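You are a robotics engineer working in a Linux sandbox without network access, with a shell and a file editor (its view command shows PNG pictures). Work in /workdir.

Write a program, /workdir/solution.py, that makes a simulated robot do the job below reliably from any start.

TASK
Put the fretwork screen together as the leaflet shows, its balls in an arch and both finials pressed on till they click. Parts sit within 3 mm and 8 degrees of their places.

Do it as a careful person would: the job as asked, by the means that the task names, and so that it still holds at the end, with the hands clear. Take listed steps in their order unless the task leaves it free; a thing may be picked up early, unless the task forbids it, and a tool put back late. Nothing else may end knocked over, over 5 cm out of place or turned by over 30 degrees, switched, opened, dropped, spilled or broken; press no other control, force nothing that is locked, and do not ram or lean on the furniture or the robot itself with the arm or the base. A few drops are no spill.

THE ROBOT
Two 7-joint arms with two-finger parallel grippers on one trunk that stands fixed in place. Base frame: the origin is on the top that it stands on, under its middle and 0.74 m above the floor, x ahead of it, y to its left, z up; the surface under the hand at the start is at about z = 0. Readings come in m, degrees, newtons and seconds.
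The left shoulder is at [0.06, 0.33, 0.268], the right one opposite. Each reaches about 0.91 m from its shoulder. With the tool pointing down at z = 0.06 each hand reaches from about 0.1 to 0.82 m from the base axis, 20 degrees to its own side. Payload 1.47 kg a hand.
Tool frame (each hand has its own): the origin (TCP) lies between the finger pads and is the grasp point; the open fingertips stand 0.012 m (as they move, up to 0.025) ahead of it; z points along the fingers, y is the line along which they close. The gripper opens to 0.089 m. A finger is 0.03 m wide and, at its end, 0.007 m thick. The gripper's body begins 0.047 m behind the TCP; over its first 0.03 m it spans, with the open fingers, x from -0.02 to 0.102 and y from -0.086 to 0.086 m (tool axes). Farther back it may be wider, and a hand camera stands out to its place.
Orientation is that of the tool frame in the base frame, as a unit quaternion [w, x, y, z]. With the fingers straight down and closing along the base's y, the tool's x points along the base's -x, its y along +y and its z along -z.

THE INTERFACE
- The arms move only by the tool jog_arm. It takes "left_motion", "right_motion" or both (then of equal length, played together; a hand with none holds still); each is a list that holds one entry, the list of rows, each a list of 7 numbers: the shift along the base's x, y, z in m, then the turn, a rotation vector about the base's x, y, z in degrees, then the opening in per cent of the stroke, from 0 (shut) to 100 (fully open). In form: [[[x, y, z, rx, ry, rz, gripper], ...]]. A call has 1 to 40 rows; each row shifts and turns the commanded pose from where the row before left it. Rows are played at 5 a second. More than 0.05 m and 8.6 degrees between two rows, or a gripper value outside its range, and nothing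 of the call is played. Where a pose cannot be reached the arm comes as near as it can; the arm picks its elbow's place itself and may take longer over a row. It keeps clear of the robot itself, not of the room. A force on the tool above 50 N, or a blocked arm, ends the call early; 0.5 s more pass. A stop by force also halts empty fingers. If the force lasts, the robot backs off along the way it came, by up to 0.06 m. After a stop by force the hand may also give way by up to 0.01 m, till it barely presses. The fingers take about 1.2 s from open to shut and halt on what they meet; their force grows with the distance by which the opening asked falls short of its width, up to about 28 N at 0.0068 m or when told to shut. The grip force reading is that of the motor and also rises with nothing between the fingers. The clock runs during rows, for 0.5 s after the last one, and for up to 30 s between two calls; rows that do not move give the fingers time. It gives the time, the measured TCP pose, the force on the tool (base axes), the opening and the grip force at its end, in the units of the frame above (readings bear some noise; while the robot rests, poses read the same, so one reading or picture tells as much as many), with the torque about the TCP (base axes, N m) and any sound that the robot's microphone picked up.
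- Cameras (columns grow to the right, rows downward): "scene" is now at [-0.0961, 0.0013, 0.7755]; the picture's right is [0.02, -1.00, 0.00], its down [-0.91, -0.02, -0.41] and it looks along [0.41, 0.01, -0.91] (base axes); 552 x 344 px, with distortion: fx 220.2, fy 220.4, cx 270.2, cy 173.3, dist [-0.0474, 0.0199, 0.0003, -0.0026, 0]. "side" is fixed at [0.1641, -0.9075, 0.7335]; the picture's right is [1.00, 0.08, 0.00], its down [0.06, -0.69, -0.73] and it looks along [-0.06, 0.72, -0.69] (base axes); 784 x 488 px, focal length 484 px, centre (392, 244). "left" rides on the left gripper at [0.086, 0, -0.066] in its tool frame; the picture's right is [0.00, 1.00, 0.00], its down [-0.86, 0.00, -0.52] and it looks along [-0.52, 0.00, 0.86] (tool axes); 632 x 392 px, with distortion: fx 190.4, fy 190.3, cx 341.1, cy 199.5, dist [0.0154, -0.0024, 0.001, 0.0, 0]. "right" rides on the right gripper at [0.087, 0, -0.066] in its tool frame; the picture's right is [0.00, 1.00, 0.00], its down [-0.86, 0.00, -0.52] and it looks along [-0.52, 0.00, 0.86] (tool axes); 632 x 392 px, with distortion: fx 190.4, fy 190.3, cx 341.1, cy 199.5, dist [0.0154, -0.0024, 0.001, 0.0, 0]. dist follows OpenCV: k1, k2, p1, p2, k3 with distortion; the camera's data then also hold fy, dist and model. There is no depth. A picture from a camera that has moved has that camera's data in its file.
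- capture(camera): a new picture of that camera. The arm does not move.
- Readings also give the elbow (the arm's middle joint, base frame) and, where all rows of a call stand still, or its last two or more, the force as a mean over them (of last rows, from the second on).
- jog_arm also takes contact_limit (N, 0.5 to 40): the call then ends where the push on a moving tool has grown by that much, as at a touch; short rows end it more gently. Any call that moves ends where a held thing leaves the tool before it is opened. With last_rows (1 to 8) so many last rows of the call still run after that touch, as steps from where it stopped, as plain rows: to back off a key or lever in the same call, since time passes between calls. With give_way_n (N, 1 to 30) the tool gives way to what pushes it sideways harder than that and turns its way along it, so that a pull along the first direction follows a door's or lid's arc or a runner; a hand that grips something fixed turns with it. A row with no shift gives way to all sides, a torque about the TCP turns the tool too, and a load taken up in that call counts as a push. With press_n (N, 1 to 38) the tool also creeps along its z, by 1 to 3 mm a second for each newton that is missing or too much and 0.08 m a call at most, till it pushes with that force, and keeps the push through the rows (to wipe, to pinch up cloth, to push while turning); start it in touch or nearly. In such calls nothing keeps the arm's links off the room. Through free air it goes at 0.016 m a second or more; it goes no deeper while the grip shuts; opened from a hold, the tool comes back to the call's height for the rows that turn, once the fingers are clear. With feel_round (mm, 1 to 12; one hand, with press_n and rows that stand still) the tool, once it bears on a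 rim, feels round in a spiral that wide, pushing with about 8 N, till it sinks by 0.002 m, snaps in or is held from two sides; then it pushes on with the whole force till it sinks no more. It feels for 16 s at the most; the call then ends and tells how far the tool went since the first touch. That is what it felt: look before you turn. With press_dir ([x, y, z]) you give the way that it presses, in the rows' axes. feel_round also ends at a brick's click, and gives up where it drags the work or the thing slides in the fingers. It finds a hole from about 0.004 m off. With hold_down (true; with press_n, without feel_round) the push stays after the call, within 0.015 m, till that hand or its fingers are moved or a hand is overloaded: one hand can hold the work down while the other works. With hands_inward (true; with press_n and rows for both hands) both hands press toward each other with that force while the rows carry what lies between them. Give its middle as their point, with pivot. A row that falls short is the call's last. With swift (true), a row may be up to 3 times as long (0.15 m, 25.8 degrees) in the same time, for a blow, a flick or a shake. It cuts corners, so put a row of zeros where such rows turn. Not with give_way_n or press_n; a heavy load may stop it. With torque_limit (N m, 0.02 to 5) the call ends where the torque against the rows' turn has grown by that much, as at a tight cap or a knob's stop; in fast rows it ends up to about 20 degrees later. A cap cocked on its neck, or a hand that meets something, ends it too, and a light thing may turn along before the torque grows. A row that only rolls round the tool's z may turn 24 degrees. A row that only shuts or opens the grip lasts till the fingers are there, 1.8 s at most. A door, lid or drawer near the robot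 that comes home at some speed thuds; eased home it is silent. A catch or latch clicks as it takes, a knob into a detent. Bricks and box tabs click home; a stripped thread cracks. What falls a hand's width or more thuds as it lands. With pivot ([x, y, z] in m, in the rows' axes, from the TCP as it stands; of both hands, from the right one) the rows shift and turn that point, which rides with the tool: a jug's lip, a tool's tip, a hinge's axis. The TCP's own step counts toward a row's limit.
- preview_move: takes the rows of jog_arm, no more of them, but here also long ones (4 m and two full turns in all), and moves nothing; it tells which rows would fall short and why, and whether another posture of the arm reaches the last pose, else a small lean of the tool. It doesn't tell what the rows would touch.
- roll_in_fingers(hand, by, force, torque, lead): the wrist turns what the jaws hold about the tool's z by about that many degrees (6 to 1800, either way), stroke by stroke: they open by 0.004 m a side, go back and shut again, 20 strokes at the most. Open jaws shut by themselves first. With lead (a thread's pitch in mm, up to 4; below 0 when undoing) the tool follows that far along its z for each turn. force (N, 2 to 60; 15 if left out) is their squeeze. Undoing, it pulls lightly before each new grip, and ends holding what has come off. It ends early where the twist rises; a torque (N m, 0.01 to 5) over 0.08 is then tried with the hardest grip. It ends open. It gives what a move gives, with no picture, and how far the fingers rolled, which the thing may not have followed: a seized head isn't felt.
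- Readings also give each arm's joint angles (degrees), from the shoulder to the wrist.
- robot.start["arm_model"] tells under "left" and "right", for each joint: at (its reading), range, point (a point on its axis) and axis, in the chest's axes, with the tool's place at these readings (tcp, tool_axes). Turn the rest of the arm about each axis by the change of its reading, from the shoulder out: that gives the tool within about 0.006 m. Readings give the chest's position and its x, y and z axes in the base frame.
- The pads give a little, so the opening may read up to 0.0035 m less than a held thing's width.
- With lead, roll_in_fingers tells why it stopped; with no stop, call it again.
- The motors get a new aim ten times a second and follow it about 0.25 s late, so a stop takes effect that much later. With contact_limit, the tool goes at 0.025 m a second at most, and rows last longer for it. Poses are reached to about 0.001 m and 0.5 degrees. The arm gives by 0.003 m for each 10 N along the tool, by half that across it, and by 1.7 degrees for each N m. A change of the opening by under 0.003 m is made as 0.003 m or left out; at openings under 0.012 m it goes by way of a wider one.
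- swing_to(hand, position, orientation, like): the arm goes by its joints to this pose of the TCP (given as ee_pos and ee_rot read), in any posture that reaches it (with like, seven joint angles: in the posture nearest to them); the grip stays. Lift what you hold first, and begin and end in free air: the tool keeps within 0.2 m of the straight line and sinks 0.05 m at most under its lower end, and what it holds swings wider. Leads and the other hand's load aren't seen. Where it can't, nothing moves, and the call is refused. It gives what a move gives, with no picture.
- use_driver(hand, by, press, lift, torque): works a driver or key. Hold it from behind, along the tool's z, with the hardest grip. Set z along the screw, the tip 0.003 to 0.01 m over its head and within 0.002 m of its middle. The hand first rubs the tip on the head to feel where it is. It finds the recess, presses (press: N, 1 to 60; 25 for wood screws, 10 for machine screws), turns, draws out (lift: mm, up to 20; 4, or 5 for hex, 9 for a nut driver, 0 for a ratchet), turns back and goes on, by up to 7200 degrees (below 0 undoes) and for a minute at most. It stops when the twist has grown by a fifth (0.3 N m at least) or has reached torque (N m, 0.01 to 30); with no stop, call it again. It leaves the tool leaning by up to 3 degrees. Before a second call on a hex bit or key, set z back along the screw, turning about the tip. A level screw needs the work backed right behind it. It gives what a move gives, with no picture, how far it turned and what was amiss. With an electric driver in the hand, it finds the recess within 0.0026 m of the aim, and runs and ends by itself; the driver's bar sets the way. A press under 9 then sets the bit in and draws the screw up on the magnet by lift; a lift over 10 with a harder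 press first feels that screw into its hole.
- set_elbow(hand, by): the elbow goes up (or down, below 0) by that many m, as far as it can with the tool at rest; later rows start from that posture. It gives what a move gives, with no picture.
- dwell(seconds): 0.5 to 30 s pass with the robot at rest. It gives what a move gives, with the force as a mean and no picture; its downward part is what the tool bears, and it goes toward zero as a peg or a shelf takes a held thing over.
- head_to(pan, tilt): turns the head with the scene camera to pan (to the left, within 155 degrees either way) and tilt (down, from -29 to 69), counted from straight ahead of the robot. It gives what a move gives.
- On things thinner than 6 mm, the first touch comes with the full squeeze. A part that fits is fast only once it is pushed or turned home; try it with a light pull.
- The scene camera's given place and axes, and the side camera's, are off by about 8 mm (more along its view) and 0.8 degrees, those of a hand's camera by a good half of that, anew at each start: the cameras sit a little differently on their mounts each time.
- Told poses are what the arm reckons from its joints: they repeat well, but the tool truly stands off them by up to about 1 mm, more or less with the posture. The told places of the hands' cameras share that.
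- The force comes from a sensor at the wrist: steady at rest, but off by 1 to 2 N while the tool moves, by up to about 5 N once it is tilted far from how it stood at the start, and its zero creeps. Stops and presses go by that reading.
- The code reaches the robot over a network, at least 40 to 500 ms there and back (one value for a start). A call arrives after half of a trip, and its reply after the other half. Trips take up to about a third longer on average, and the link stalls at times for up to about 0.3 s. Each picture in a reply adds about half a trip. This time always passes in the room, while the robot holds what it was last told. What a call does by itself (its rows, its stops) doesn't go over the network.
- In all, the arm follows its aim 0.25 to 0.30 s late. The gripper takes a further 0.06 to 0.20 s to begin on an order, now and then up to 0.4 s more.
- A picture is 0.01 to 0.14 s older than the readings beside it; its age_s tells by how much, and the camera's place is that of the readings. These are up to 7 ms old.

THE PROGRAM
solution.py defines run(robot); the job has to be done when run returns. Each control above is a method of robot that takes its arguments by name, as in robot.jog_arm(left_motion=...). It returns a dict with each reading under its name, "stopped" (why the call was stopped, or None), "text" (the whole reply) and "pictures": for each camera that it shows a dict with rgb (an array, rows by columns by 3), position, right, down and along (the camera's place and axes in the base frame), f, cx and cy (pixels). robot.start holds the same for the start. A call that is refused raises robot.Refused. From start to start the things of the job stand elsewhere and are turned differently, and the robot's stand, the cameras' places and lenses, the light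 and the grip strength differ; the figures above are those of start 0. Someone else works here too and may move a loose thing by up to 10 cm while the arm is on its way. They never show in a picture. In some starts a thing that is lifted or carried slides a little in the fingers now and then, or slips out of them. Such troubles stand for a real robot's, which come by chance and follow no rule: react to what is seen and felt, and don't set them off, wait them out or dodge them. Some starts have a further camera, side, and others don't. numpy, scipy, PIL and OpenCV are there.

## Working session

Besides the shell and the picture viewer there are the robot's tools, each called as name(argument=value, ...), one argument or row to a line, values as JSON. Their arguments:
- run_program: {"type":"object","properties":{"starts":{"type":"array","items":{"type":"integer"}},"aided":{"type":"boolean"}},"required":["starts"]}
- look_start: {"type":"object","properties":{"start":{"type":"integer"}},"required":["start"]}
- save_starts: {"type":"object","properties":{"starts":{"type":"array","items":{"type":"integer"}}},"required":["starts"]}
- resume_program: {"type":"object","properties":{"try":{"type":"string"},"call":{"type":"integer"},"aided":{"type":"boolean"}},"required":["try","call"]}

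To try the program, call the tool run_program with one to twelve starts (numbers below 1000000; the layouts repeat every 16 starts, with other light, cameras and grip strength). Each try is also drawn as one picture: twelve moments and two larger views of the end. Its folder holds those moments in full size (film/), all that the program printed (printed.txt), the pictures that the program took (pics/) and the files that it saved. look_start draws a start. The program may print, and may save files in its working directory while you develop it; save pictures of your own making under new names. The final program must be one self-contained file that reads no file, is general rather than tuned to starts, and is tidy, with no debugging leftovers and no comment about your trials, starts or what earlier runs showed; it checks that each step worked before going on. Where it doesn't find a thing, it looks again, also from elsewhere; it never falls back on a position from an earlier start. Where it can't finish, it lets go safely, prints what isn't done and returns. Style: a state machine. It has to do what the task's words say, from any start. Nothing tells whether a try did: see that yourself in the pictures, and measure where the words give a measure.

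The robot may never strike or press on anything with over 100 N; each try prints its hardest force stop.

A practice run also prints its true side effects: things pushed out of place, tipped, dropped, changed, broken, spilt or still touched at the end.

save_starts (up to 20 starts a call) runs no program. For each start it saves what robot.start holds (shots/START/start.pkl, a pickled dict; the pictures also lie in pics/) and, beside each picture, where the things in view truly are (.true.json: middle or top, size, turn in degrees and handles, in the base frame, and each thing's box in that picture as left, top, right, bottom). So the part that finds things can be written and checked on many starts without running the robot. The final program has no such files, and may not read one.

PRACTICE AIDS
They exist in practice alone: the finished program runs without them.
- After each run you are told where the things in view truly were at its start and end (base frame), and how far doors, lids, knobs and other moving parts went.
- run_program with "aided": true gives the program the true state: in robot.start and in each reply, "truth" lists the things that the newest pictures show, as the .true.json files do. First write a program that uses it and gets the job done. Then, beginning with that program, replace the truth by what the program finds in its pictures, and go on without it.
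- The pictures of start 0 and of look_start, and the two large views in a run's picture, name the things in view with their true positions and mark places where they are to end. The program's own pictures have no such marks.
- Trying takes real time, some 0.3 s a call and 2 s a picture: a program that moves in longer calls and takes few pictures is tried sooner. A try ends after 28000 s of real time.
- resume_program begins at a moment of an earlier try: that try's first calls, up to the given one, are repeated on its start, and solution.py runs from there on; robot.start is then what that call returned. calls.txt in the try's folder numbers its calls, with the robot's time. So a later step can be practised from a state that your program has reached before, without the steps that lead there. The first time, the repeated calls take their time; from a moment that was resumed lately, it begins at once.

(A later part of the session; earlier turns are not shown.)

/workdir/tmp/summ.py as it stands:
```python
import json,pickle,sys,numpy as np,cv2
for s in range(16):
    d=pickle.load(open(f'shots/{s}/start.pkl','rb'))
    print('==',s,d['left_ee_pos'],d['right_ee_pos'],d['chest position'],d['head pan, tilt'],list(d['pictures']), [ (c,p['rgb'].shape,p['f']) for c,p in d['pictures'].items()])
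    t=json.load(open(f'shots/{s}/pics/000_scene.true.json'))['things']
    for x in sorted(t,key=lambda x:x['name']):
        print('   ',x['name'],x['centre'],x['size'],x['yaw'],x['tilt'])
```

```bash
cd /workdir; cat src/50_hand.py
```

```text
# ----------------------------------------------------------------------------- the robot

REST = np.array([-12, -47, 0, 55, 0, 50, 0])
LINE_OF_SIGHT = 11      # degrees from the fingers' direction to the middle of the picture's free part


def rows_along(line):
    return [np.r_[b[:3, 3] - a[:3, 3], turn_between(a, b)] for a, b in zip(line, line[1:])]


class Body:
    """The robot with its latest readings, its two hands and its head."""

    def __init__(self, robot, bench):
        self.robot, self.readings = robot, dict(robot.start)
        self.hands = [Hand(self, side, bench) for side in ('left', 'right')]
        self.whites = {}
        self.snaps = 0          # how many have been heard

    def call(self, control, **arguments):
        reply = getattr(self.robot, control)(**arguments)
        self.readings.update(reply)
        self.snaps += any(sound in str(reply.get('heard')) for sound in ('snap', 'click'))
        if reply.get('heard'):  # DEV
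            print('   heard', reply['heard'])  # DEV
        return reply

    def view(self, camera, picture=None, T=None):
        picture = picture or self.robot.capture(camera=camera)['pictures'][camera]
        view = View(picture, camera_pose(picture) if T is None else T, (8, 0.8) if camera == 'scene' else (5, 0.5))
        view.hide(np.vstack([hand.spheres() for hand in self.hands]))
        known = self.whites.setdefault(camera, [])
        known.append(view.table_colour())
        view.balance(np.median([white for white, _ in sorted(known, key=lambda item: -item[1])[:len(known) // 2 + 1]], 0))
        return view


class Hand:
    """One arm with its gripper and camera."""

    def __init__(self, body, side, bench):
        self.body, self.side, self.bench = body, side, bench
        self.arm = Arm(side, body.readings)
        self.opening = STROKE
        self.part = None                # what it holds
        self.hold = np.eye(4)           # the pose of that part in the tool frame
        self.pinch = None               # where on the part the fingers are
        self.rail = None                # the bottom rail as this hand has measured it
        self.attempt = None             # the pose at which it is trying to work
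        self.failures = []              # such poses at which it went wrong
        self.way_out = None             # in a tight spot: the pose to draw back to, and the opening to let go with
        self.told_mount = inverse(self.T) @ camera_pose(body.readings['pictures'][side])
        self.correction = np.eye(4)     # from the camera's told place to its true one
        self.wobble = (5, 0.5)

    def reading(self, name):
        return np.array(self.body.readings[f'{self.side}_{name}'], float)

    @property
    def T(self):
        return pose(self.reading('ee_pos'), Rotation.from_quat(np.roll(self.reading('ee_rot'), -1)).as_matrix())

    @property
    def posture(self):
        return self.reading('joint angles')

    @property
    def gap(self):
        return float(self.reading('finger_gap'))

    @property
    def mount(self):
        return self.told_mount @ self.correction

    @property
    def load(self):
        return None if self.part is None else moved_spheres(self.hold, self.part.shape.spheres())

    @property
    def bend(self):
        """The side to which the wrist has to stay bent; an empty hand is free."""
        return 0 if self.part is None else np.sign(self.posture[5])

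    @property
    def other(self):
        return next(hand for hand in self.body.hands if hand is not self)

    def spheres(self):
        centres, radii = self.arm.spheres(self.posture, gripper_spheres(self.gap))
        return np.column_stack([centres[0], radii])

    def space(self):
        """Where the arm may go as it is, with what it holds."""
        tool = gripper_spheres(self.gap)
        tool = tool if self.part is None else np.vstack([tool, self.load])
        return Space(self.arm, tool, self.bench.solids(), self.other.spheres(), self.bend)

    def work_space(self, gap, without=(), extra=(), bend=0):
        """Where the bare arm may go with its fingers at a gap, once the other arm rests."""
        centres, radii = self.other.arm.spheres(REST * self.other.arm.signs, gripper_spheres(STROKE))
        return Space(self.arm, gripper_spheres(gap), self.bench.solids(without) + list(extra),
                     np.column_stack([centres[0], radii]), bend or self.bend)

    def grudge(self, T):
        """The cost of trying again much as before."""
        return 120 * sum(distance(T, bad) < 0.03 and np.linalg.norm(turn_between(T, bad)) < 35 for bad in self.failures)

    # --- moving

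    def motion(self, rows):
        """Rows of shifts and turns as the robot takes them, with the fingers left as they are."""
        opening = float(np.clip(100 * self.opening / STROKE, 0, 100))
        return {f'{self.side}_motion': [[[*map(float, row), opening] for row in rows]]}

    def play(self, rows, **options):
        """Play rows of shifts and turns; returns why they were stopped, if they were."""
        for first in range(0, len(rows), 40):
            reply = self.body.call('jog_arm', **self.motion(rows[first:first + 40]), **options)
            if reply['stopped']:
                print('   stopped:', reply['stopped'], self.T[:3, 3].round(4), self.reading('wrist_force'))  # DEV
                return reply['stopped']
        return None

    def jog(self, *poses, pace=0.03, settle=0, **options):
        """Move along straight lines through the poses, by pace a row at the most and with a halt at each corner."""
        rows = []
        for leg in zip([self.T, *poses], poses):
            rows += [np.zeros(6)] * bool(rows) + rows_along(line_through(leg, pace, min(8.0, 280 * pace)))
        return self.play(rows + [np.zeros(6)] * settle, **options)

    def would_follow(self, poses):
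        """Whether the controller, which keeps the robot clear of itself, would jog through the poses."""
        reply = self.body.robot.preview_move(**self.motion(rows_along(line_through([self.T, *poses], 0.1, 45))[:40]))
        print('   preview:', reply['text'][:200]) if 'short' in reply['text'] or len(self.body.robot.log) < 60 else None  # DEV
        return f'{self.side} hand would fall short' not in reply

    def move(self, *poses, **options):
        """A jog through free air."""
        stop = self.jog(*poses, **options)
        if stop or distance(self.T, poses[-1]) > 0.008:
            raise Setback(f'the {self.side} hand did not get through: {stop or "it fell short"}')

    def trim(self, T, tolerance=0.0004):
        """Take out what a move has missed of a pose."""
        for _ in range(2):
            if distance(self.T, T) > tolerance or np.linalg.norm(turn_between(self.T, T)) > 600 * tolerance:
                self.jog(T, pace=0.01, settle=1)

    def grip(self, opening):
        if abs(opening - self.opening) > 0.001:
            self.opening = opening
            self.play([np.zeros(6)] * 2)

    def swing(self, posture, space):
        """Go to a posture by the joints, planning anew if the arm strays; False if there is no way."""
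        for _ in range(3):
            for step in space.route(self.posture, posture) or ():
                T = self.arm.tool(step)
                try:
                    reply = self.body.call('swing_to', hand=self.side, position=T[:3, 3].tolist(), like=step.tolist(),
                                           orientation=np.roll(Rotation.from_matrix(T[:3, :3]).as_quat(), 1).tolist())
                except self.body.robot.Refused:
                    print('   swing refused', step.round())  # DEV
                    return False
                if reply['stopped']:
                    raise Setback(f'the {self.side} arm was stopped: {reply["stopped"]}')
                if np.array_equal(step, posture):
                    return True
                if np.abs(self.posture - step).max() > 12:
                    break
            else:
                break
        return False

    def rest(self):
        posture = REST * self.arm.signs
        for _ in range(3):
            if np.abs(self.posture - posture).max() < 15 or self.swing(posture, self.space()):
                return
            self.back_off()
        raise Setback(f'no clear way for the {self.side} arm to its rest')

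    def draw_back(self):
        """Leave a tight spot by the way out that was noted on the way in."""
        if self.way_out:
            (T, opening), self.way_out = self.way_out, None
            if opening:
                self.grip(opening)
            if self.jog(T, pace=0.008, settle=1):
                raise Setback(f'the {self.side} hand was stopped as it drew back')

    def back_off(self, length=0.05):
        """Leave a tight spot by the straight way that is clearest."""
        space, back = self.space(), -self.T[:3, 2]
        ways = [back, Z, unit(back + Z), *unit(ring(6) + Z), *ring(6)]
        goals = [shifted(self.T, length * way) for way in ways]
        gaps = [space.tool_gaps(line_through([self.T, goal], 0.008)[1:]).mean() - 0.0005 * i
                + min(space.line_gap(self.posture, [self.T, goal], False), 0) for i, goal in enumerate(goals)]
        self.jog(goals[int(np.argmax(gaps))], pace=0.005, contact_limit=12)

    def jog_cost(self, poses, line, space, approach):
        """The cost for the arm of a jog through the poses and on along a line; None if only the arm's links are in the way."""
        travel = self.arm.follow(self.posture, line_through([self.T, *poses], 0.024, 12))[0]
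        if not np.all(self.arm.slack(travel) > 3) or np.abs(np.diff(travel, axis=0)).max() > 25:
            return np.inf
        gaps = space.gaps(travel, False)
        if gaps.min() <= min(0.004, gaps[0] - 0.001):
            return None
        onward = self.arm.follow(travel[-1], line_through(line))[0]
        if not np.all(self.arm.slack(onward) > 3) or approach.gaps(onward, False).min() <= 0:
            return np.inf
        return 0.6 * space.effort(travel[1:], travel[:-1]).sum() + approach.strain(onward, approach.gaps(onward, False)).max()

    def jog_way(self, line, space, approach):
        """The first clear jog to the start of a line that can then go on along it: (cost, poses) or None."""
        if np.linalg.norm(turn_between(self.T, line[0])) < 170:
            for poses in space.arches(self.T, line[0]):
                cost = self.jog_cost(poses, line, space, approach)
                if cost is not None:
                    return (cost, poses) if np.isfinite(cost) else None
        return None

    def jog_to(self, line, space, approach):
        """Jog to the start of a line, low down if there is a load; False if there is no way."""
        jog = self.jog_way(line, space, approach)
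        if not jog:
            return False
        low = self.part and distance(self.T, line[0]) > 0.1 and space.low_way(self.T, line[0])
        ways = [low] if low and (self.jog_cost(low, line, space, approach) or np.inf) < jog[0] + 150 else []
        for poses in ways + [jog[1]]:
            if self.would_follow(poses):
                self.move(*poses, pace=0.045 if self.part is None else 0.03, settle=1)
                return True
        return False

    def go(self, choices, approach=None, patience=6):
        """Go to the start of the best of some lines of poses, given as (cost, line); returns its index.

        approach is the space in which the line itself will be followed."""
        space, ways = self.space(), []
        approach = approach or space
        for tried, i in enumerate(np.argsort([cost for cost, _ in choices], kind='stable')[:60]):
            cost, line = choices[i]
            if len(ways) > 2 and (tried >= patience or cost + 40 > min(way[0] for way in ways)):
                break
            jog = self.jog_way(line, space, approach)
            if jog:
                ways.append((cost + jog[0], i, None))
            if not jog or jog[0] > 150:
                ways += [(cost + effort + (80 if self.part is None else 200), i, posture)
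                         for effort, posture in approach.postures_for(line, self.posture)[:2]]
        for _, i, posture in sorted(ways, key=lambda way: way[0])[:8]:
            line = choices[i][1]
            if self.jog_to(line, space, approach) if posture is None else space.gaps(posture)[0] > 0 and self.swing(posture, space):
                if len(line) == 1 or (approach.line_gap(self.posture, line, False) > -0.003 and self.would_follow(line[1:])):
                    return i
                self.failures.append(line[1])
        raise Setback(f'the {self.side} hand cannot get there')

    # --- looking

    def look(self):
        view = self.body.view(self.side, T=self.T @ self.mount)
        view.tool, view.told, view.wobble = self.T, self.T @ self.told_mount, np.array(self.wobble)
        return view

    def steady_look(self):
        self.play([np.zeros(6)])
        return self.look()

    def viewpoint(self, target, reach, yaw, tilt):
        """The tool pose whose camera sees the target from a distance, tilted from straight down towards yaw."""
        R = tool_axes(yaw, tilt - LINE_OF_SIGHT)
        sight = np.sin(np.radians(tilt)) * heading(yaw) - np.cos(np.radians(tilt)) * Z
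        return pose(target - reach * sight - R @ self.mount[:3, 3], R)

    def look_at(self, target, reach, yaw, tilt):
        """Take a picture of a point from as near the wished viewpoint as the arm gets with a free line of sight."""
        space = self.space()
        options = [(abs(a) + 3 * abs(b) + 400 * (r - 1), self.viewpoint(target, reach * r, yaw + a, tilt + b))
                   for a in range(-180, 180, 20) for b in (0, -15, 15) for r in (1, 1.2, 1.45)]
        poses = np.array([T for _, T in options])
        eyes = (poses @ self.mount)[:, :3, 3]
        screens = [solid for solid in self.bench.screens() + COLUMNS if solid.distances(target) > 0.004]
        usable = (space.tool_gaps(poses) > 0.015) & ~hidden(target, eyes, screens)
        self.go([(3 * cost, [T]) for (cost, T), good in zip(options, usable) if good], patience=3)
        return self.steady_look()
```

```bash
cd /workdir; cat src/60_bench.py
```

```text
# ----------------------------------------------------------------------------- what is on the table

TALLEST_PART = 0.19
LEAFLET_HEIGHT = 0.265
UPRIGHTS = (*SHOULDERS, 'post')
SMALL_PARTS = ('ball', 'finial')
PART_KINDS = (*UPRIGHTS, *SMALL_PARTS, 'top rail')
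CONVINCING = 0.55       # the least quality of a fit that counts as seeing a thing


class Thing:
    """A part or a fixture; seat is where on the screen it has been set in."""

    def __init__(self, kind, T, quality=1.0):
        self.kind, self.T, self.quality, self.seat = kind, T, quality, None
        self.stays_in_reach = False     # known to be within reach when the screen stands

    @property
    def shape(self):
        return SHAPES[self.kind]

    @property
    def middle(self):
        return apply(self.T, self.shape.middle)

    @property
    def tilt(self):
        tilt = angle(self.T[:3, 2], Z)
        return min(tilt, 180 - tilt) if self.kind in ('ball', 'top rail') else tilt

    @property
    def stands_in_hole(self):
        return self.kind in UPRIGHTS and self.tilt < 20

    def solids(self):
        return self.shape.solids(self.T, 0.006 if self.kind == 'leaflet' else 0.0)


class Seat:
    """A part's place on the screen; entry is how far above it the part first meets what takes it."""

    def __init__(self, step, kind, x, height, entry):
        self.step, self.kind, self.entry = step, kind, entry
        self.place = pose((x / 1000, 0, height))
        self.part = None
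        self.home = False       # whether that part needs no more pressing


def leaflet_seats():
    """The leaflet's steps: spindles in an arch, posts, balls, top rail, finials."""
    arch = ('low spindle', 'middle spindle', 'high spindle', 'middle spindle', 'low spindle')
    return ([Seat(0, kind, x, 0.007, TENON) for kind, x in zip(arch, SPINDLE_HOLES)]
            + [Seat(1, 'post', x, 0.007, TENON) for x in POST_HOLES]
            + [Seat(2, 'ball', x, 0.007 + SHOULDERS[kind] / 1000, 0.157 - SHOULDERS[kind] / 1000) for kind, x in zip(arch, SPINDLE_HOLES)]
            + [Seat(3, 'top rail', 0, 0.151, 0.032)]
            + [Seat(4, 'finial', x, 0.169, 0.014) for x in POST_HOLES])


class Bench:
    """What is known of the table and of the things on it."""

    def __init__(self):
        self.edges = []         # of the table: (pose, is a wall, margin)
        self.things = []
        self.seats = leaflet_seats()
        self.surveyed = False

    def of_kind(self, *kinds):
        return [thing for thing in self.things if thing.kind in kinds]

    def loose(self, *kinds):
        return [thing for thing in self.of_kind(*kinds) if thing.seat is None]

    def wanted(self, *kinds):
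        """The kind of each part that the screen still lacks and whose place is not known."""
        return [kind for kind in kinds for _ in range(sum(seat.kind == kind for seat in self.seats) - len(self.of_kind(kind)))]

    def neighbours(self, part):
        """The other parts that lie close beside one."""
        spheres = moved_spheres(part.T, part.shape.spheres())
        return [other for other in self.loose(*PART_KINDS) if other is not part and not other.stands_in_hole
                and clearance(spheres[None, :, :3], spheres[:, 3], other.solids())[0] < 0.02]

    def put(self, kind, T):
        """Note the pose of a thing of which there is only one."""
        self.things = [thing for thing in self.things if thing.kind != kind] + [Thing(kind, T)]

    @property
    def rail(self):
        return self.of_kind('bottom rail')[0]

    def room(self):
        """The table, the walls and the mast; low down, fingers may feel their way a little past the table's edge."""
        walls = [Solid(edge @ pose((0.25 + back - margin, 0, 1 + foot)), (0.5, 4, 2))
                 for edge, wall, margin in self.edges if wall for back, foot in ((0, 0.09), (0.015, -0.2))]
        return [slab((-0.3, -1.2, -0.2), (1.0, 1.2, 0))] + walls + MAST

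    def brinks(self):
        """Where no part should be pushed: past the table's edges and in among the robot's columns."""
        return ([Solid(edge @ pose(X * 0.25), (0.5, 4, 4)) for edge, _, _ in self.edges]
                + [slab((-0.5, -0.33, 0), (0.09, 0.33, 1)), slab((-0.5, -1, 0), (0, 1, 1))]
                + [Solid(pose(column.T[:3, 3] * [1, 1, 0]), radius=0.11) for column in COLUMNS[::2]])

    def screens(self, without=()):
        """What can stand in the way of a look."""
        return MAST + [solid for thing in self.things if thing not in without and thing.kind != 'peg' for solid in thing.solids()]

    def solids(self, without=()):
        """What can stand in the way of a move."""
        if self.surveyed:
            return self.room() + [solid for thing in self.things if thing not in without for solid in thing.solids()]
        leaflets = [solid for thing in self.of_kind('leaflet') for solid in thing.shape.solids(thing.T, 0.03)]
        return self.room() + [slab((0.05, -1, 0), (0.7, 1, TALLEST_PART))] + (leaflets or [slab((0.4, -1, 0), (0.7, 1, LEAFLET_HEIGHT + 0.01))])

    def finished_screen(self):
        return [solid for seat in self.seats for solid in SHAPES[seat.kind].solids(self.rail.T @ seat.place)]

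    def covers(self, thing, points, margin=0.0):
        """Which points lie over or under a flat thing."""
        return np.any([solid.distances(points * [1, 1, 0] + Z * solid.T[2, 3]) < margin for solid in thing.solids()], 0)

    def ground(self, near=(0.3, 0), radius=0.9, step=0.004):
        """Points on the table, and on the boards that lie on it, round a place."""
        points = lattice((-0.17, 0.65, step), (-0.9, 0.9, step), 0).reshape(-1, 3)
        points = points[np.linalg.norm(points[:, :2] - near[:2], axis=1) < radius]
        for edge, _, _ in self.edges:
            points = points[apply(inverse(edge), points)[:, 0] < 0.01]
        for thing in self.of_kind('board', 'block', 'jig'):
            points[self.covers(thing, points), 2] = thing.shape.high[2]
        return points

    # --- reading pictures

    def fit(self, thing, views, shift=3.0, T=None, shape=None):
        """Fit a thing that lies about, or another pose or shape in its stead; it may be off by shift mm."""
        T, shape = thing.T if T is None else T, shape or thing.shape
        if thing.kind in SMALL_PARTS:
            spread, pivot = (shift, shift, 1.5, 8, 8, 8), None
        elif thing.stands_in_hole:
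            spread, pivot = (shift, shift, 0.5, 0.5, 0.5, 6), T[:3, 3]
        elif thing.kind in UPRIGHTS or thing.tilt > 2:
            spread, pivot = (shift, shift, 3, 4, 4, 4), None
        else:
            spread, pivot = (shift, shift, 0.3, 0.1, 0.1, 0.5 * shift), None
        return Fit(shape, T, views, spread, 0.0013 * shift, self.screens([thing]), pivot)

    def find_plank(self, kind, views, near=(0.3, 0), radius=0.9):
        """Look for the top rail, the board or the block."""
        shape, best = SHAPES[kind], None
        others = [thing for thing in self.things if thing.kind != kind]
        covered = [solid for thing in others for solid in thing.shape.solids(thing.T, 0.002) if thing.kind not in ('jig', 'peg')]
        for score, T in plank_poses(views, shape.colour, shape.high, 2, covered, near, radius):
            thing = Thing(kind, T)
            fit = self.fit(thing, witnesses(views, thing.middle + 0.015 * Z, self.screens(self.of_kind(*UPRIGHTS, kind)), 5), 7)
            print(f'   {kind} {score:.2f} q{fit.quality:.2f} {fit.T[:2, 3].round(3)}')  # DEV
            if score > 0.3 and fit.quality > 0.3 and (best is None or score + fit.quality > best[0]):
                best = (score + fit.quality, fit.T)
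        if best:
            self.put(kind, best[1])

    def find_block(self, views):
        """The full block lies under the middle of the uprights, along their rows."""
        places = np.array([thing.T[:2, 3] for thing in self.loose(*UPRIGHTS) if thing.stands_in_hole])
        if len(places) > 3:
            along = np.linalg.svd(places - places.mean(0))[2][0]
            self.put('block', axis_pose((*places.mean(0), 0), Z, (*along, 0)))
            self.find_plank('block', views, places.mean(0), 0.012)

    def find_pegs(self, views):
        """The board may lie either way round; its pegs tell which."""
        for board in self.of_kind('board'):
            ways = [apply(board.T @ flat_pose(0, 0, 0, yaw), np.array(PEGS) / 1000) for yaw in (0, 180)]
            places = max(ways, key=lambda way: sightings(views, SHAPES['peg'], [Z], way + 0.005 * Z).sum())
            self.things = [thing for thing in self.things if thing.kind != 'peg'] + [Thing('peg', pose(place)) for place in places]

    def find_uprights(self, views, near=(0.3, 0), radius=0.9):
        """Look for the spindles and posts that are wanted, standing in the block."""
        kinds = self.wanted(*UPRIGHTS)
        places = self.ground(near, radius) * [1, 1, 0]
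        for thing in self.of_kind(*UPRIGHTS, 'leaflet', 'bottom rail'):
            places = places[~self.covers(thing, places, 0.015)]
        found = [Thing('high spindle', pose(place + 0.007 * Z))
                 for place in upright_places(views, places, len(kinds), self.screens(self.of_kind('block')))]
        self.things += found
        for shift in (6, 3):
            fits = [self.upright_fits(thing, views, shift) for thing in found]
            costs = np.array([[-fit[kind].quality for kind in kinds] for fit in fits]).reshape(len(found), len(kinds))
            for i, j in zip(*linear_sum_assignment(costs)):
                found[i].kind, found[i].T, found[i].quality = kinds[j], fits[i][kinds[j]].T, -costs[i, j]
        for thing, fit in zip(found, fits):  # DEV
            print('   upright', thing.kind, thing.T[:2, 3].round(4), [round(f.quality, 2) for f in fit.values()], round(yaw_of(thing.T) % 90))  # DEV
        self.things = [thing for thing in self.things if thing not in found or thing.quality > 0.45]

    def upright_fits(self, thing, views, shift):
        views = witnesses(views, thing.middle, MAST, 6)
        fits = {kind: self.fit(thing, views, shift, shape=SHAPES[kind]) for kind in SHOULDERS}
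        posts = [self.fit(thing, views, shift, thing.T @ flat_pose(0, 0, 0, yaw), SHAPES['post']) for yaw in (0, 22, 45, 68)]
        return {**fits, 'post': max(posts, key=lambda fit: fit.quality)}

    def is_sure(self, thing, views):
        """Whether a find needs no closer look."""
        seen = witnesses(views, thing.middle + 0.005 * Z, self.screens(), 2)
        return thing.quality > CONVINCING and len(seen) > 1 and np.linalg.norm(seen[0].eye - thing.middle) < 0.5

    def find_fallen(self, views):
        """Look for wanted spindles and posts that lie or lean somewhere; returns the places of doubtful ones."""
        floors = [Solid(edge @ pose(X * 2), (4, 8, 0.002)) for edge, wall, _ in self.edges if not wall] + [slab((-4, -4, -0.002), (-0.15, 4, 0))]
        known = [solid for thing in self.things if thing.shape.colour == 'red' for solid in thing.shape.solids(thing.T, 0.004)]
        points = self.ground(step=0.004)[:, None] + np.outer(np.r_[0.005:0.03:0.005, 0.03:0.13:0.008], Z)
        points = stray_red(views, points.reshape(-1, 3), known + floors, self.screens())
        found = [self.fallen_part(ends, witnesses(views, np.mean(ends, 0) + 0.01 * Z, self.screens(), 5))
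                 for ends in sticks_among(points, SHAPES['post'].high[2], 4)]
        found.sort(key=lambda thing: -thing.quality)
        for thing in found:  # DEV
            print('   fallen', thing.kind, thing.middle.round(4), round(thing.tilt, 1), round(thing.quality, 2))  # DEV
        if found and self.is_sure(found[0], views):
            self.things.append(found[0])
            return self.find_fallen(views) if self.wanted(*UPRIGHTS) else []
        return [thing.middle for thing in found[:2] if thing.quality > 0.25]

    def fallen_part(self, ends, views):
        """The wanted spindle or post that best explains something red between two ends."""
        things = []
        for kind, (foot, top) in itertools.product(sorted(set(self.wanted(*UPRIGHTS))), (ends, ends[::-1])):
            shape, axis = SHAPES[kind], unit(top - foot)
            lack = min(abs(shape.high[2] - np.linalg.norm(top - foot)), 0.1)
            slides = np.linspace(0, lack, 1 + int(lack / 0.012))
            for slide in slides - slides.mean():
                thing = Thing(kind, shape.centred((foot + top) / 2 + slide * axis, axis, Z))
                thing.T = self.fit(thing, views, 7).T
                fit = self.fit(thing, views)
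                things.append(Thing(kind, fit.T, fit.quality))
        return max(things, key=lambda thing: thing.quality)

    def find_small_parts(self, views, spot):
        """Look for the balls and finials that are wanted; returns the places of doubtful ones.

        A ball is doubtful while its bore is not plain, unless it lies at the spot that the views were taken for."""
        screens, places = self.screens(), self.ground(step=0.0025)
        for thing in self.things:
            if thing.kind not in ('board', 'block', 'jig', 'peg') and thing.shape.solids(thing.T)[0].low[2] < 0.03:
                places = places[~self.covers(thing, places, 0.008 if thing.kind != 'leaflet' else -0.03)]
        pale = places[colour_map(views, 'pale', places + 0.017 * Z, screens) > 0.2]
        places = places[KDTree(pale).query(places, distance_upper_bound=0.008)[0] < 1]
        guesses = []
        for kind, axes, height in (('ball', [Z], 0.0165), ('finial', [Z], 0.02), ('finial', unit(ring(18) - 0.1 * Z), 0.0125)):
            if self.wanted(kind):
                scores = sightings(views, SHAPES[kind], axes, places + height * Z, screens)
                guesses += [(kind, places[i] + height * Z, axes[scores[i].argmax()])
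                            for i in peaks(places, scores.max(1, initial=0), 0.02, 0.2, 4 + len(self.wanted(*SMALL_PARTS)))]
        found = [self.small_part(kind, middle, axis, witnesses(views, middle, screens, 5)) for kind, middle, axis in guesses]
        doubtful = []
        for thing in sorted(found, key=lambda thing: -thing.quality):
            apart = all(np.linalg.norm(other.middle - thing.middle) > 0.024 for other in self.of_kind(*SMALL_PARTS) + doubtful)
            if apart and thing.quality > 0.3:  # DEV
                print('   small', thing.kind, thing.middle.round(4), round(thing.tilt), round(thing.quality, 2))  # DEV
            if apart and thing.quality > 0.3 and self.wanted(thing.kind):
                plain = (thing.kind != 'ball' or np.linalg.norm(thing.middle[:2] - spot[:2]) < 0.03
                         or bore_evidence(witnesses(views, thing.middle, screens, 5), thing.middle, thing.T[None, :3, 2])[0] > 0.35)
                (self.things if plain and self.is_sure(thing, views) else doubtful).append(thing)
        return [thing.middle for thing in doubtful[:3]]

    def small_part(self, kind, middle, axis, views):
        """Make the best of a guess at a ball or a finial."""
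        if kind == 'ball':
            axes = [dome(6)[bore_evidence(views, middle, dome(6)).argmax()]]
        else:
            axes = [axis, axis * [-1, -1, 1]][:1 + (axis[2] < 0.5)]
        things = [Thing(kind, SHAPES[kind].centred(middle, axis)) for axis in axes]
        fit = max((self.fit(thing, views) for thing in things), key=lambda fit: fit.quality)
        return Thing(kind, fit.T, fit.quality)

    def review(self, views, near=(0.3, 0), radius=0.9):
        """Forget what the views no longer bear out round a place, and look for all that is missing there.

        Returns the places that are worth a closer look."""
        for thing in self.loose(*PART_KINDS, 'block', 'board'):
            seen = witnesses(views, thing.middle + 0.003 * Z, self.screens([thing]))
            if np.linalg.norm(thing.middle[:2] - near[:2]) < radius and len(seen) > 1:
                fit = self.fit(thing, seen)
                print(f'   review {thing.kind} {thing.middle.round(3)} q{fit.quality:.2f}')  # DEV
                if fit.quality < 0.35:
                    self.things.remove(thing)
        if self.wanted(*UPRIGHTS):
            self.find_uprights(views, near, radius)
        if not self.of_kind('block'):
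            self.find_block(views)
        for kind in ('top rail', 'block', 'board'):
            if not self.of_kind(kind):
                self.find_plank(kind, views, near, radius)
                if kind == 'board':
                    self.find_pegs(views)
        return ((self.find_fallen(views) if self.wanted(*UPRIGHTS) else [])
                + (self.find_small_parts(views, near) if self.wanted(*SMALL_PARTS) else []))

    def free_places(self, part):
        """Poses on the bare table at which a part would lie as it does now, but in the open; the best first."""
        places = self.ground(part.middle, 0.4, 0.02)
        for edge, _, _ in self.edges:
            places = places[apply(inverse(edge), places)[:, 0] < -0.12]
        places, room = places[(places[:, 2] == 0) & (places[:, 0] > self.rail.T[0, 3])], 0.05
        floor = apply(part.T, part.shape.edges[:, :3])[:, 2].min()
        yaws = (0, yaw_of(self.rail.T) - yaw_of(part.T))[:1 + (part.kind == 'top rail')]
        lying = [flat_pose(0, 0, -floor, yaw) @ shifted(part.T, -part.middle * [1, 1, 0]) for yaw in yaws]
        poses = np.array([shifted(T, place) for T in lying for place in places])
        spheres = part.shape.spheres()
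        centres = spheres[:, :3] @ np.swapaxes(poses[:, :3, :3], 1, 2) + poses[:, None, :3, 3]
        others = room + clearance(centres, spheres[:, 3] + room, self.solids([part])[1:])
        screen = room + clearance(centres, spheres[:, 3] + room, self.finished_screen())
        costs = np.linalg.norm((poses[:, :3, 3] - part.T[:3, 3])[:, :2], axis=1) - 8 * np.minimum(others, 0.05) - 8 * screen
        return poses[peaks(poses[:, :3, 3], np.where(others > 0.012, -costs, -np.inf), 0.03, -np.inf, 6)]
```

```bash
cd /workdir; cat dev/block.py dev/state.py dev/summ.py dev/flow.py
```

```text
"""python3 block.py RUN CALL x y : why is there no grip"""
from state import *
import sys,collections
S=__import__('build').load()
def why(job,hand,part,pinch,spare=.006):
    B=job.bench; width=pinch.width; tools=S.holds(pinch)
    grips=[(tool,frame@tool) for frame in S.frames(part) for tool in tools]
    grips=[g for g in grips if g[1][2,2]<-.45]
    named=[('room%d'%i,s) for i,s in enumerate(B.room())]+[('column',s) for s in S.COLUMNS]+[(t.kind+('*' if t is part else ''),s) for t in B.things for s in t.solids()]
    rows=[]; tool=S.gripper_spheres(width+spare)
    for hold,T in grips:
        line=np.array([S.backed(T,b) for b in np.linspace(0,S.STANDOFF,5)])
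        c=tool[:,:3]@np.swapaxes(line[:,:3,:3],1,2)+line[:,None,:3,3]
        g=sorted((float((s.distances(c)-tool[:,3]).min()),n) for n,s in named)
        rows.append((g[0][0],'lean %.0f'%S.angle(hold[:3,2],-S.Z),T[:3,2].round(2).tolist(),round(S.yaw_of(T)),[(round(a*1000,1),n) for a,n in g[:3]]))
    for r in sorted(rows,key=lambda r:-r[0])[:4]: print('  ',r[1:])
if __name__=='__main__':
    job=at(S,sys.argv[1],int(sys.argv[2])); x,y=map(float,sys.argv[3:5])
    part=min(job.bench.loose(*S.PART_KINDS),key=lambda t:np.linalg.norm(t.middle[:2]-(x,y)))
    print(part.kind,part.middle.round(4),part.T[:3,2].round(2),part.tilt)
    hand=job.hands_for(part.middle)[0]; pinch=S.rare_pinches(part.kind)[int(sys.argv[5])]; why(job,hand,part,pinch,float(sys.argv[6])); print(len(S.ways_to_take(hand,part,pinch,(.022,.011,.006))))
    print('plan',[bool(S.plan(h,part,tight=t)) for h in job.body.hands for t in (0,1)],'shoves',[len(S.ways_to_shove(h,part)) for h in job.body.hands])
    print([(t.kind,t.middle.round(3).tolist()) for t in job.bench.things if np.linalg.norm(t.middle-part.middle)<.13])
from data import *
import os,io,contextlib
def surveyed(S,run,fresh=False):
    """job with the bench as the survey of this run leaves it"""
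    d='/workdir/runs/'+run; log=loadlog(d); cache='/workdir/tmp/sv_%s.pkl'%run
    class R(Fake):
        def note(s,*a): pass
    job=S.Job(R(log)); B=job.bench
    if fresh or not os.path.exists(cache):
        b,head,views,truth=survey_views(S,d); rail=coarse_rail(S,head)
        f=S.Fit(S.SHAPES['bottom rail'],S.plank_poses(views[:4],'red',S.SHAPES['bottom rail'].high,1,near=rail[:3,3],radius=.032)[0][1],views[:4],(8,8,.3,.1,.1,3),.012)
        T=f.T@S.flat_pose(0,0,0,180*(f.T[1,0]<0)); B.put('bottom rail',T); B.put('jig',T); B.edges=[(e,w,0) for e,w in S.table_edges(views)]
        B.put('leaflet',S.leaflet_pose([head])); B.put('leaflet',S.leaflet_pose(views,B.of_kind('leaflet')[0].T[:2,3],(.045,.04),.003))
        with contextlib.redirect_stdout(io.StringIO()): B.review(views)
        pickle.dump(([(t.kind,t.T) for t in B.things],B.edges),open(cache,'wb')); job.views=views
    things,B.edges=pickle.load(open(cache,'rb')); B.things=[S.Thing(*t) for t in things]; B.surveyed=True
    for h in job.body.hands: h.rail=B.rail.T
    return job
def build_up(S,job,step):
    B=job.bench
    for seat in B.seats:
        if seat.step<step:
            p=B.loose(seat.kind)[0]; p.T=B.rail.T@seat.place; p.seat=seat; seat.part=p; seat.home=True
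def at(S,run,call):
    """job with the bench and readings as at the last 'choose' before this call"""
    log=loadlog('/workdir/runs/'+run)
    class R(Fake):
        def note(s,*a): pass
        def preview_move(s,**k): return {'text':''}
    job=S.Job(R(log)); B=job.bench; n=0; note=None; truth={}
    for name,kw,r in log[1:]:
        if name=='note':
            if kw[0]=='correction': job.body.hands[kw[1]=='right'].correction=kw[2]
            if kw[0]=='bench' and sum(k[0] in S.PART_KINDS for k in kw[1])==15: note=kw
            continue
        n+=1
        if n>call: break
        if isinstance(r,dict): job.body.readings.update({k:v for k,v in r.items() if k!='pictures'})
    B.things=[]; B.edges=note[2]; B.surveyed=True
    for kind,T,seat in note[1]:
        t=S.Thing(kind,T); B.things.append(t)
        if seat is not None: t.seat=B.seats[seat]; t.seat.part=t; t.seat.home=True
    for h in job.body.hands: h.rail=B.rail.T
    return job
def views_at(S,run,calls):
    """the hand views of these calls"""
    log=loadlog('/workdir/runs/'+run); b=S.Body(Fake(log),S.Bench()); n=0; out=[]
    for c in ('scene','left','right'): b.view(c,b.robot.start['pictures'][c])
    for name,kw,r in log[1:]:
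        if name=='note':
            if kw[0]=='correction': h=b.hands[kw[1]=='right']; h.correction=kw[2]; h.wobble=(.6,.1)
            continue
        n+=1
        if n>max(calls): break
        if isinstance(r,str): continue
        if name=='capture':
            c=kw['camera']
            if c!='scene' and (n in calls or n<45):
                pic=unpack(r)['pictures'][c]; b.robot.capture=lambda camera,pic=pic:{'pictures':{camera:pic}}; v=b.hands[c=='right'].look(); v.truth=r.get('truth',[])
                if n in calls: out.append(v)
        else: b.readings.update(r)
    return out
"""short report of runs: python3 dev/summ.py '022_*'"""
import sys,glob,re,os
for d in sorted(glob.glob('/workdir/runs/'+sys.argv[1]),key=lambda s:(s.split('_')[0],int(s.split('start')[-1])%16)):
    if not os.path.exists(d+'/out.txt'): print(d,'no out'); continue
    L=open(d+'/out.txt').read().split('\n'); ev=[]; st=''
    for l in L:
        if l.startswith('=='):
            m=re.match(r"== (\w+) (?:\('([\w ]+)'.*\)|None).* call (\d+)",l); st=m.group(3); 
            if m.group(1) in('put_aside','search'): ev.append(m.group(1)[:3]+st)
        elif l.startswith('Setback'): ev.append('[%s %s]'%(st,l[9:60].replace('the ','')))
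        elif 'RIM' in l: ev.append('RIM'+st)
        elif 'SLID' in l: ev.append('slid'+st)
        elif 'heard' in l and 'snap' not in l: ev.append(l.split()[-1]+st)
        elif 'refused' in l: ev.append('ref'+st)
        elif 'Error' in l: ev.append(l[:100])
    out=[]
    for e in ev:
        if out and out[-1][0]==e: out[-1][1]+=1
        else: out.append([e,1])
    ev=[e+('x%d'%n if n>1 else '') for e,n in out]; N=int(sys.argv[2]) if len(sys.argv)>2 else 14
    print(d.split('/')[-1],[l[:60] for l in L if l.startswith(('Not done','The screen'))],L[-2],'|',' '.join(ev[:N]),'...%d'%len(ev) if len(ev)>N else '')
"""states, takes and setbacks of a run: python3 flow.py RUN c0 c1"""
import sys,re
L=open('/workdir/runs/%s/out.txt'%sys.argv[1]).read().split('\n'); c0,c1=int(sys.argv[2]),int(sys.argv[3]); on=False; out=[]
for l in L:
    if l.startswith('=='):
        c=int(l.split()[-1]); on=c0<=c<=c1
        if on and l.split()[1] not in('choose','recover','check'): out.append('\n%d %s'%(c,l.split()[1]))
    elif on and re.match(r'\s*(take|aside|shove|Setback|RIM|swing|heard|small|fallen|A view|preview: \w+ hand)',l):
        l=re.sub(r' +',' ',l.replace('np.float64','')).replace('[ ','[').replace(' ]',']').strip()
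        if l.startswith('small') and float(l.split()[-1])<.5: continue
        l=re.sub(r' pinch.*cost',' cost',l); l=re.sub(r'preview:.*?\(row \d+: ([^;]*; short by [\d.]+).*',r'PRE \1',l)
        out.append(' | '+l[:130])
print(''.join(out))
```

```bash
cd /workdir/dev; python3 flow.py 025_start10 0 2000 | head -30; python3 flow.py 025_start3 0 2000 | head -30
```

```text
0 orient
8 survey | small ball [0.3043 -0.2449 0.0163] 1 0.92 | small ball [0.3277 -0.5513 0.0156] 1 0.88 | small ball [0.1548 -0.5774 0.0145] 2 0.81 | small ball [0.1744 -0.2819 0.0286] 1 0.8 | small ball [0.1231 -0.4963 0.0154] 3 0.79 | small finial [0.125 -0.2246 0.0121] 98 0.75 | small finial [0.2579 -0.5157 0.0236] 94 0.61
78 fetch | take high spindle left lean 0 cost 48 opening 0.034 z [0. -0. -1.] yaw -45 q [15. -64. 3. 166. 3. 78. -29.]
89 place
104 fetch | take low spindle left lean 0 cost 48 opening 0.034 z [0.01 -0. -1.] yaw 15 q [-3. -62. 4. 165. 4. 76. 13.]
115 place | RIM | RIM
155 fetch | take low spindle left lean 0 cost 51 opening 0.034 z [0. -0. -1.] yaw 15 q [5. -39. -4. 155. -3. 64. 18.]
166 place
180 fetch | take middle spindle left lean 0 cost 63 opening 0.034 z [0. 0. -1.] yaw -0 q [4. -56. -14. 162. -12. 73. -1.]
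191 place
206 fetch | take middle spindle left lean 0 cost 63 opening 0.034 z [0. 0. -1.] yaw -0 q [4. -47. -25. 156. -19. 69. -6.]
218 place
232 fetch | take post left lean 15 cost 120 opening 0.050 z [-0.25 0.08 -0.97] yaw -18 q [16. -23. 1. 142. 0. 76. -2.]
243 place
258 fetch | take post left lean 0 cost 63 opening 0.050 z [0. 0. -1.] yaw 71 q [-0. -31. -11. 149. -6. 61. 64.]
268 place
285 fetch | take ball right lean 15 cost 174 opening 0.057 z [-0.05 0.26 -0.96] yaw 105 q [62. -57. -70. 166. -47. 54. -67.]
296 place
310 fetch | take ball right lean 30 cost 296 opening 0.057 z [-0.48 0.14 -0.87] yaw 165 q [54. -43. -58. 164. -22. 73. -140.]
321 place
335 fetch | take ball right lean 15 cost 202 opening 0.057 z [-0.15 0.21 -0.97] yaw 136 q [-15. -47. -56. 165. -40. 70. -168.]
346 place
360 fetch | take ball right lean 15 cost 234 opening 0.057 z [-0.16 0.19 -0.97] yaw 135 q [61. -22. -100. 135. -23. 58. -158.]
372 place
386 fetch | take ball right lean 15 cost 245 opening 0.057 z [-0.05 0.27 -0.96] yaw 105 q [0. -28. -74. 149. -27. 60. -154.]
398 place
412 fetch | take top rail right lean 0 cost 54 opening 0.058 z [0. 0. -1.] yaw 90 q [74. 2. -24. 140. 2. 38. -41.]
422 place
437 fetch | take finial right lean 90 cost 279 opening 0.048 z [0.06 0.02 -1.] yaw 22 q [4. -46. -57. 165. -44. 52. -35.]

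0 orient
8 survey | small ball [0.3272 -0.4361 0.0164] 1 0.87 | small ball [0.1216 -0.2491 0.0163] 1 0.81 | small finial [0.1137 -0.416 0.0125] 98 0.8 | small ball [0.2408 -0.577 0.0158] 0 0.72 | small ball [0.2555 -0.324 0.0286] 1 0.72 | small ball [0.2454 -0.4929 0.0285] 1 0.66 | small finial [0.1289 -0.5226 0.0123] 98 0.57
80 fetch | take top rail right lean 0 cost 182 opening 0.042 z [0. 0. -1.] yaw 85 q [-17. -26. 75. 150. 37. 44. -57.] | Setback: something is in the way of the top rail
88 search
100 fetch | PRE the arm would meet the robot's body; short by 0.021 | PRE the arm would meet the robot's body; short by 0.023 | take ball right lean 45 cost 114 opening 0.057 z [-0.61 -0.37 -0.7] yaw -151 q [123. -40. -90. 152. -26. 81. -142.]
114 put_aside | aside ball [0.122 -0.249 0.001] -> [0.35 -0.06 0.]
129 search | small ball [0.3499 -0.0599 0.0156] 2 0.92
142 fetch | take top rail right lean 0 cost 180 opening 0.042 z [0. -0. -1.] yaw -95 q [135. -41. -81. 148. -53. 54. -170.]
151 put_aside | aside top rail [0.26 -0.04 0.] -> [0.45 0.1 0.] | Setback: the right arm was stopped: stopped (right hand): the held thing left the tool; the commanded pose is now the measured one
154 search
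166 fetch | take top rail right lean 0 cost 219 opening 0.042 z [-0. -0. -1.] yaw 74 q [84. -4. -34. 146. -4. 37. -20.]
176 put_aside | aside top rail [0.302 -0.035 0.] -> [0.45 0.1 0.001]
189 search | small ball [0.3302 -0.1222 0.0154] 1 0.83
204 fetch | take high spindle left lean 0 cost 48 opening 0.034 z [-0. -0. -1.] yaw 60 q [35. -64. 8. 166. 8. 78. 97.]
216 place
231 fetch | take low spindle left lean 0 cost 48 opening 0.034 z [-0.01 -0. -1.] yaw -45 q [-6. -85. 24. 168. 24. 96. -46.]
241 place | RIM | RIM
281 fetch | take low spindle left lean 0 cost 51 opening 0.034 z [-0.01 -0. -1.] yaw -150 q [2. -60. 7. 164. 6. 76. -146.]
292 place
306 fetch | take middle spindle left lean 15 cost 83 opening 0.034 z [-0.26 0.07 -0.96] yaw -15 q [10. -58. 1. 162. -1. 91. -5.]
317 place
330 fetch | take middle spindle left lean 15 cost 102 opening 0.034 z [-0.26 0.07 -0.96] yaw -15 q [3. -62. -8. 163. -11. 93. -14.]
341 place
356 fetch | take post left lean 15 cost 120 opening 0.050 z [-0.04 0.25 -0.97] yaw -82 q [34. -36. 6. 152. -7. 75. -41.]
367 place
381 fetch | take post left lean 30 cost 131 opening 0.050 z [-0.5 -0.06 -0.87] yaw 7 q [11. -21. -20. 142. -6. 89. 4.]
392 place
409 fetch | take ball right lean 15 cost 172 opening 0.057 z [0.13 -0.2 -0.97] yaw -60 q [-30. -38. 81. 150. 35. 47. 82.]
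419 place
```

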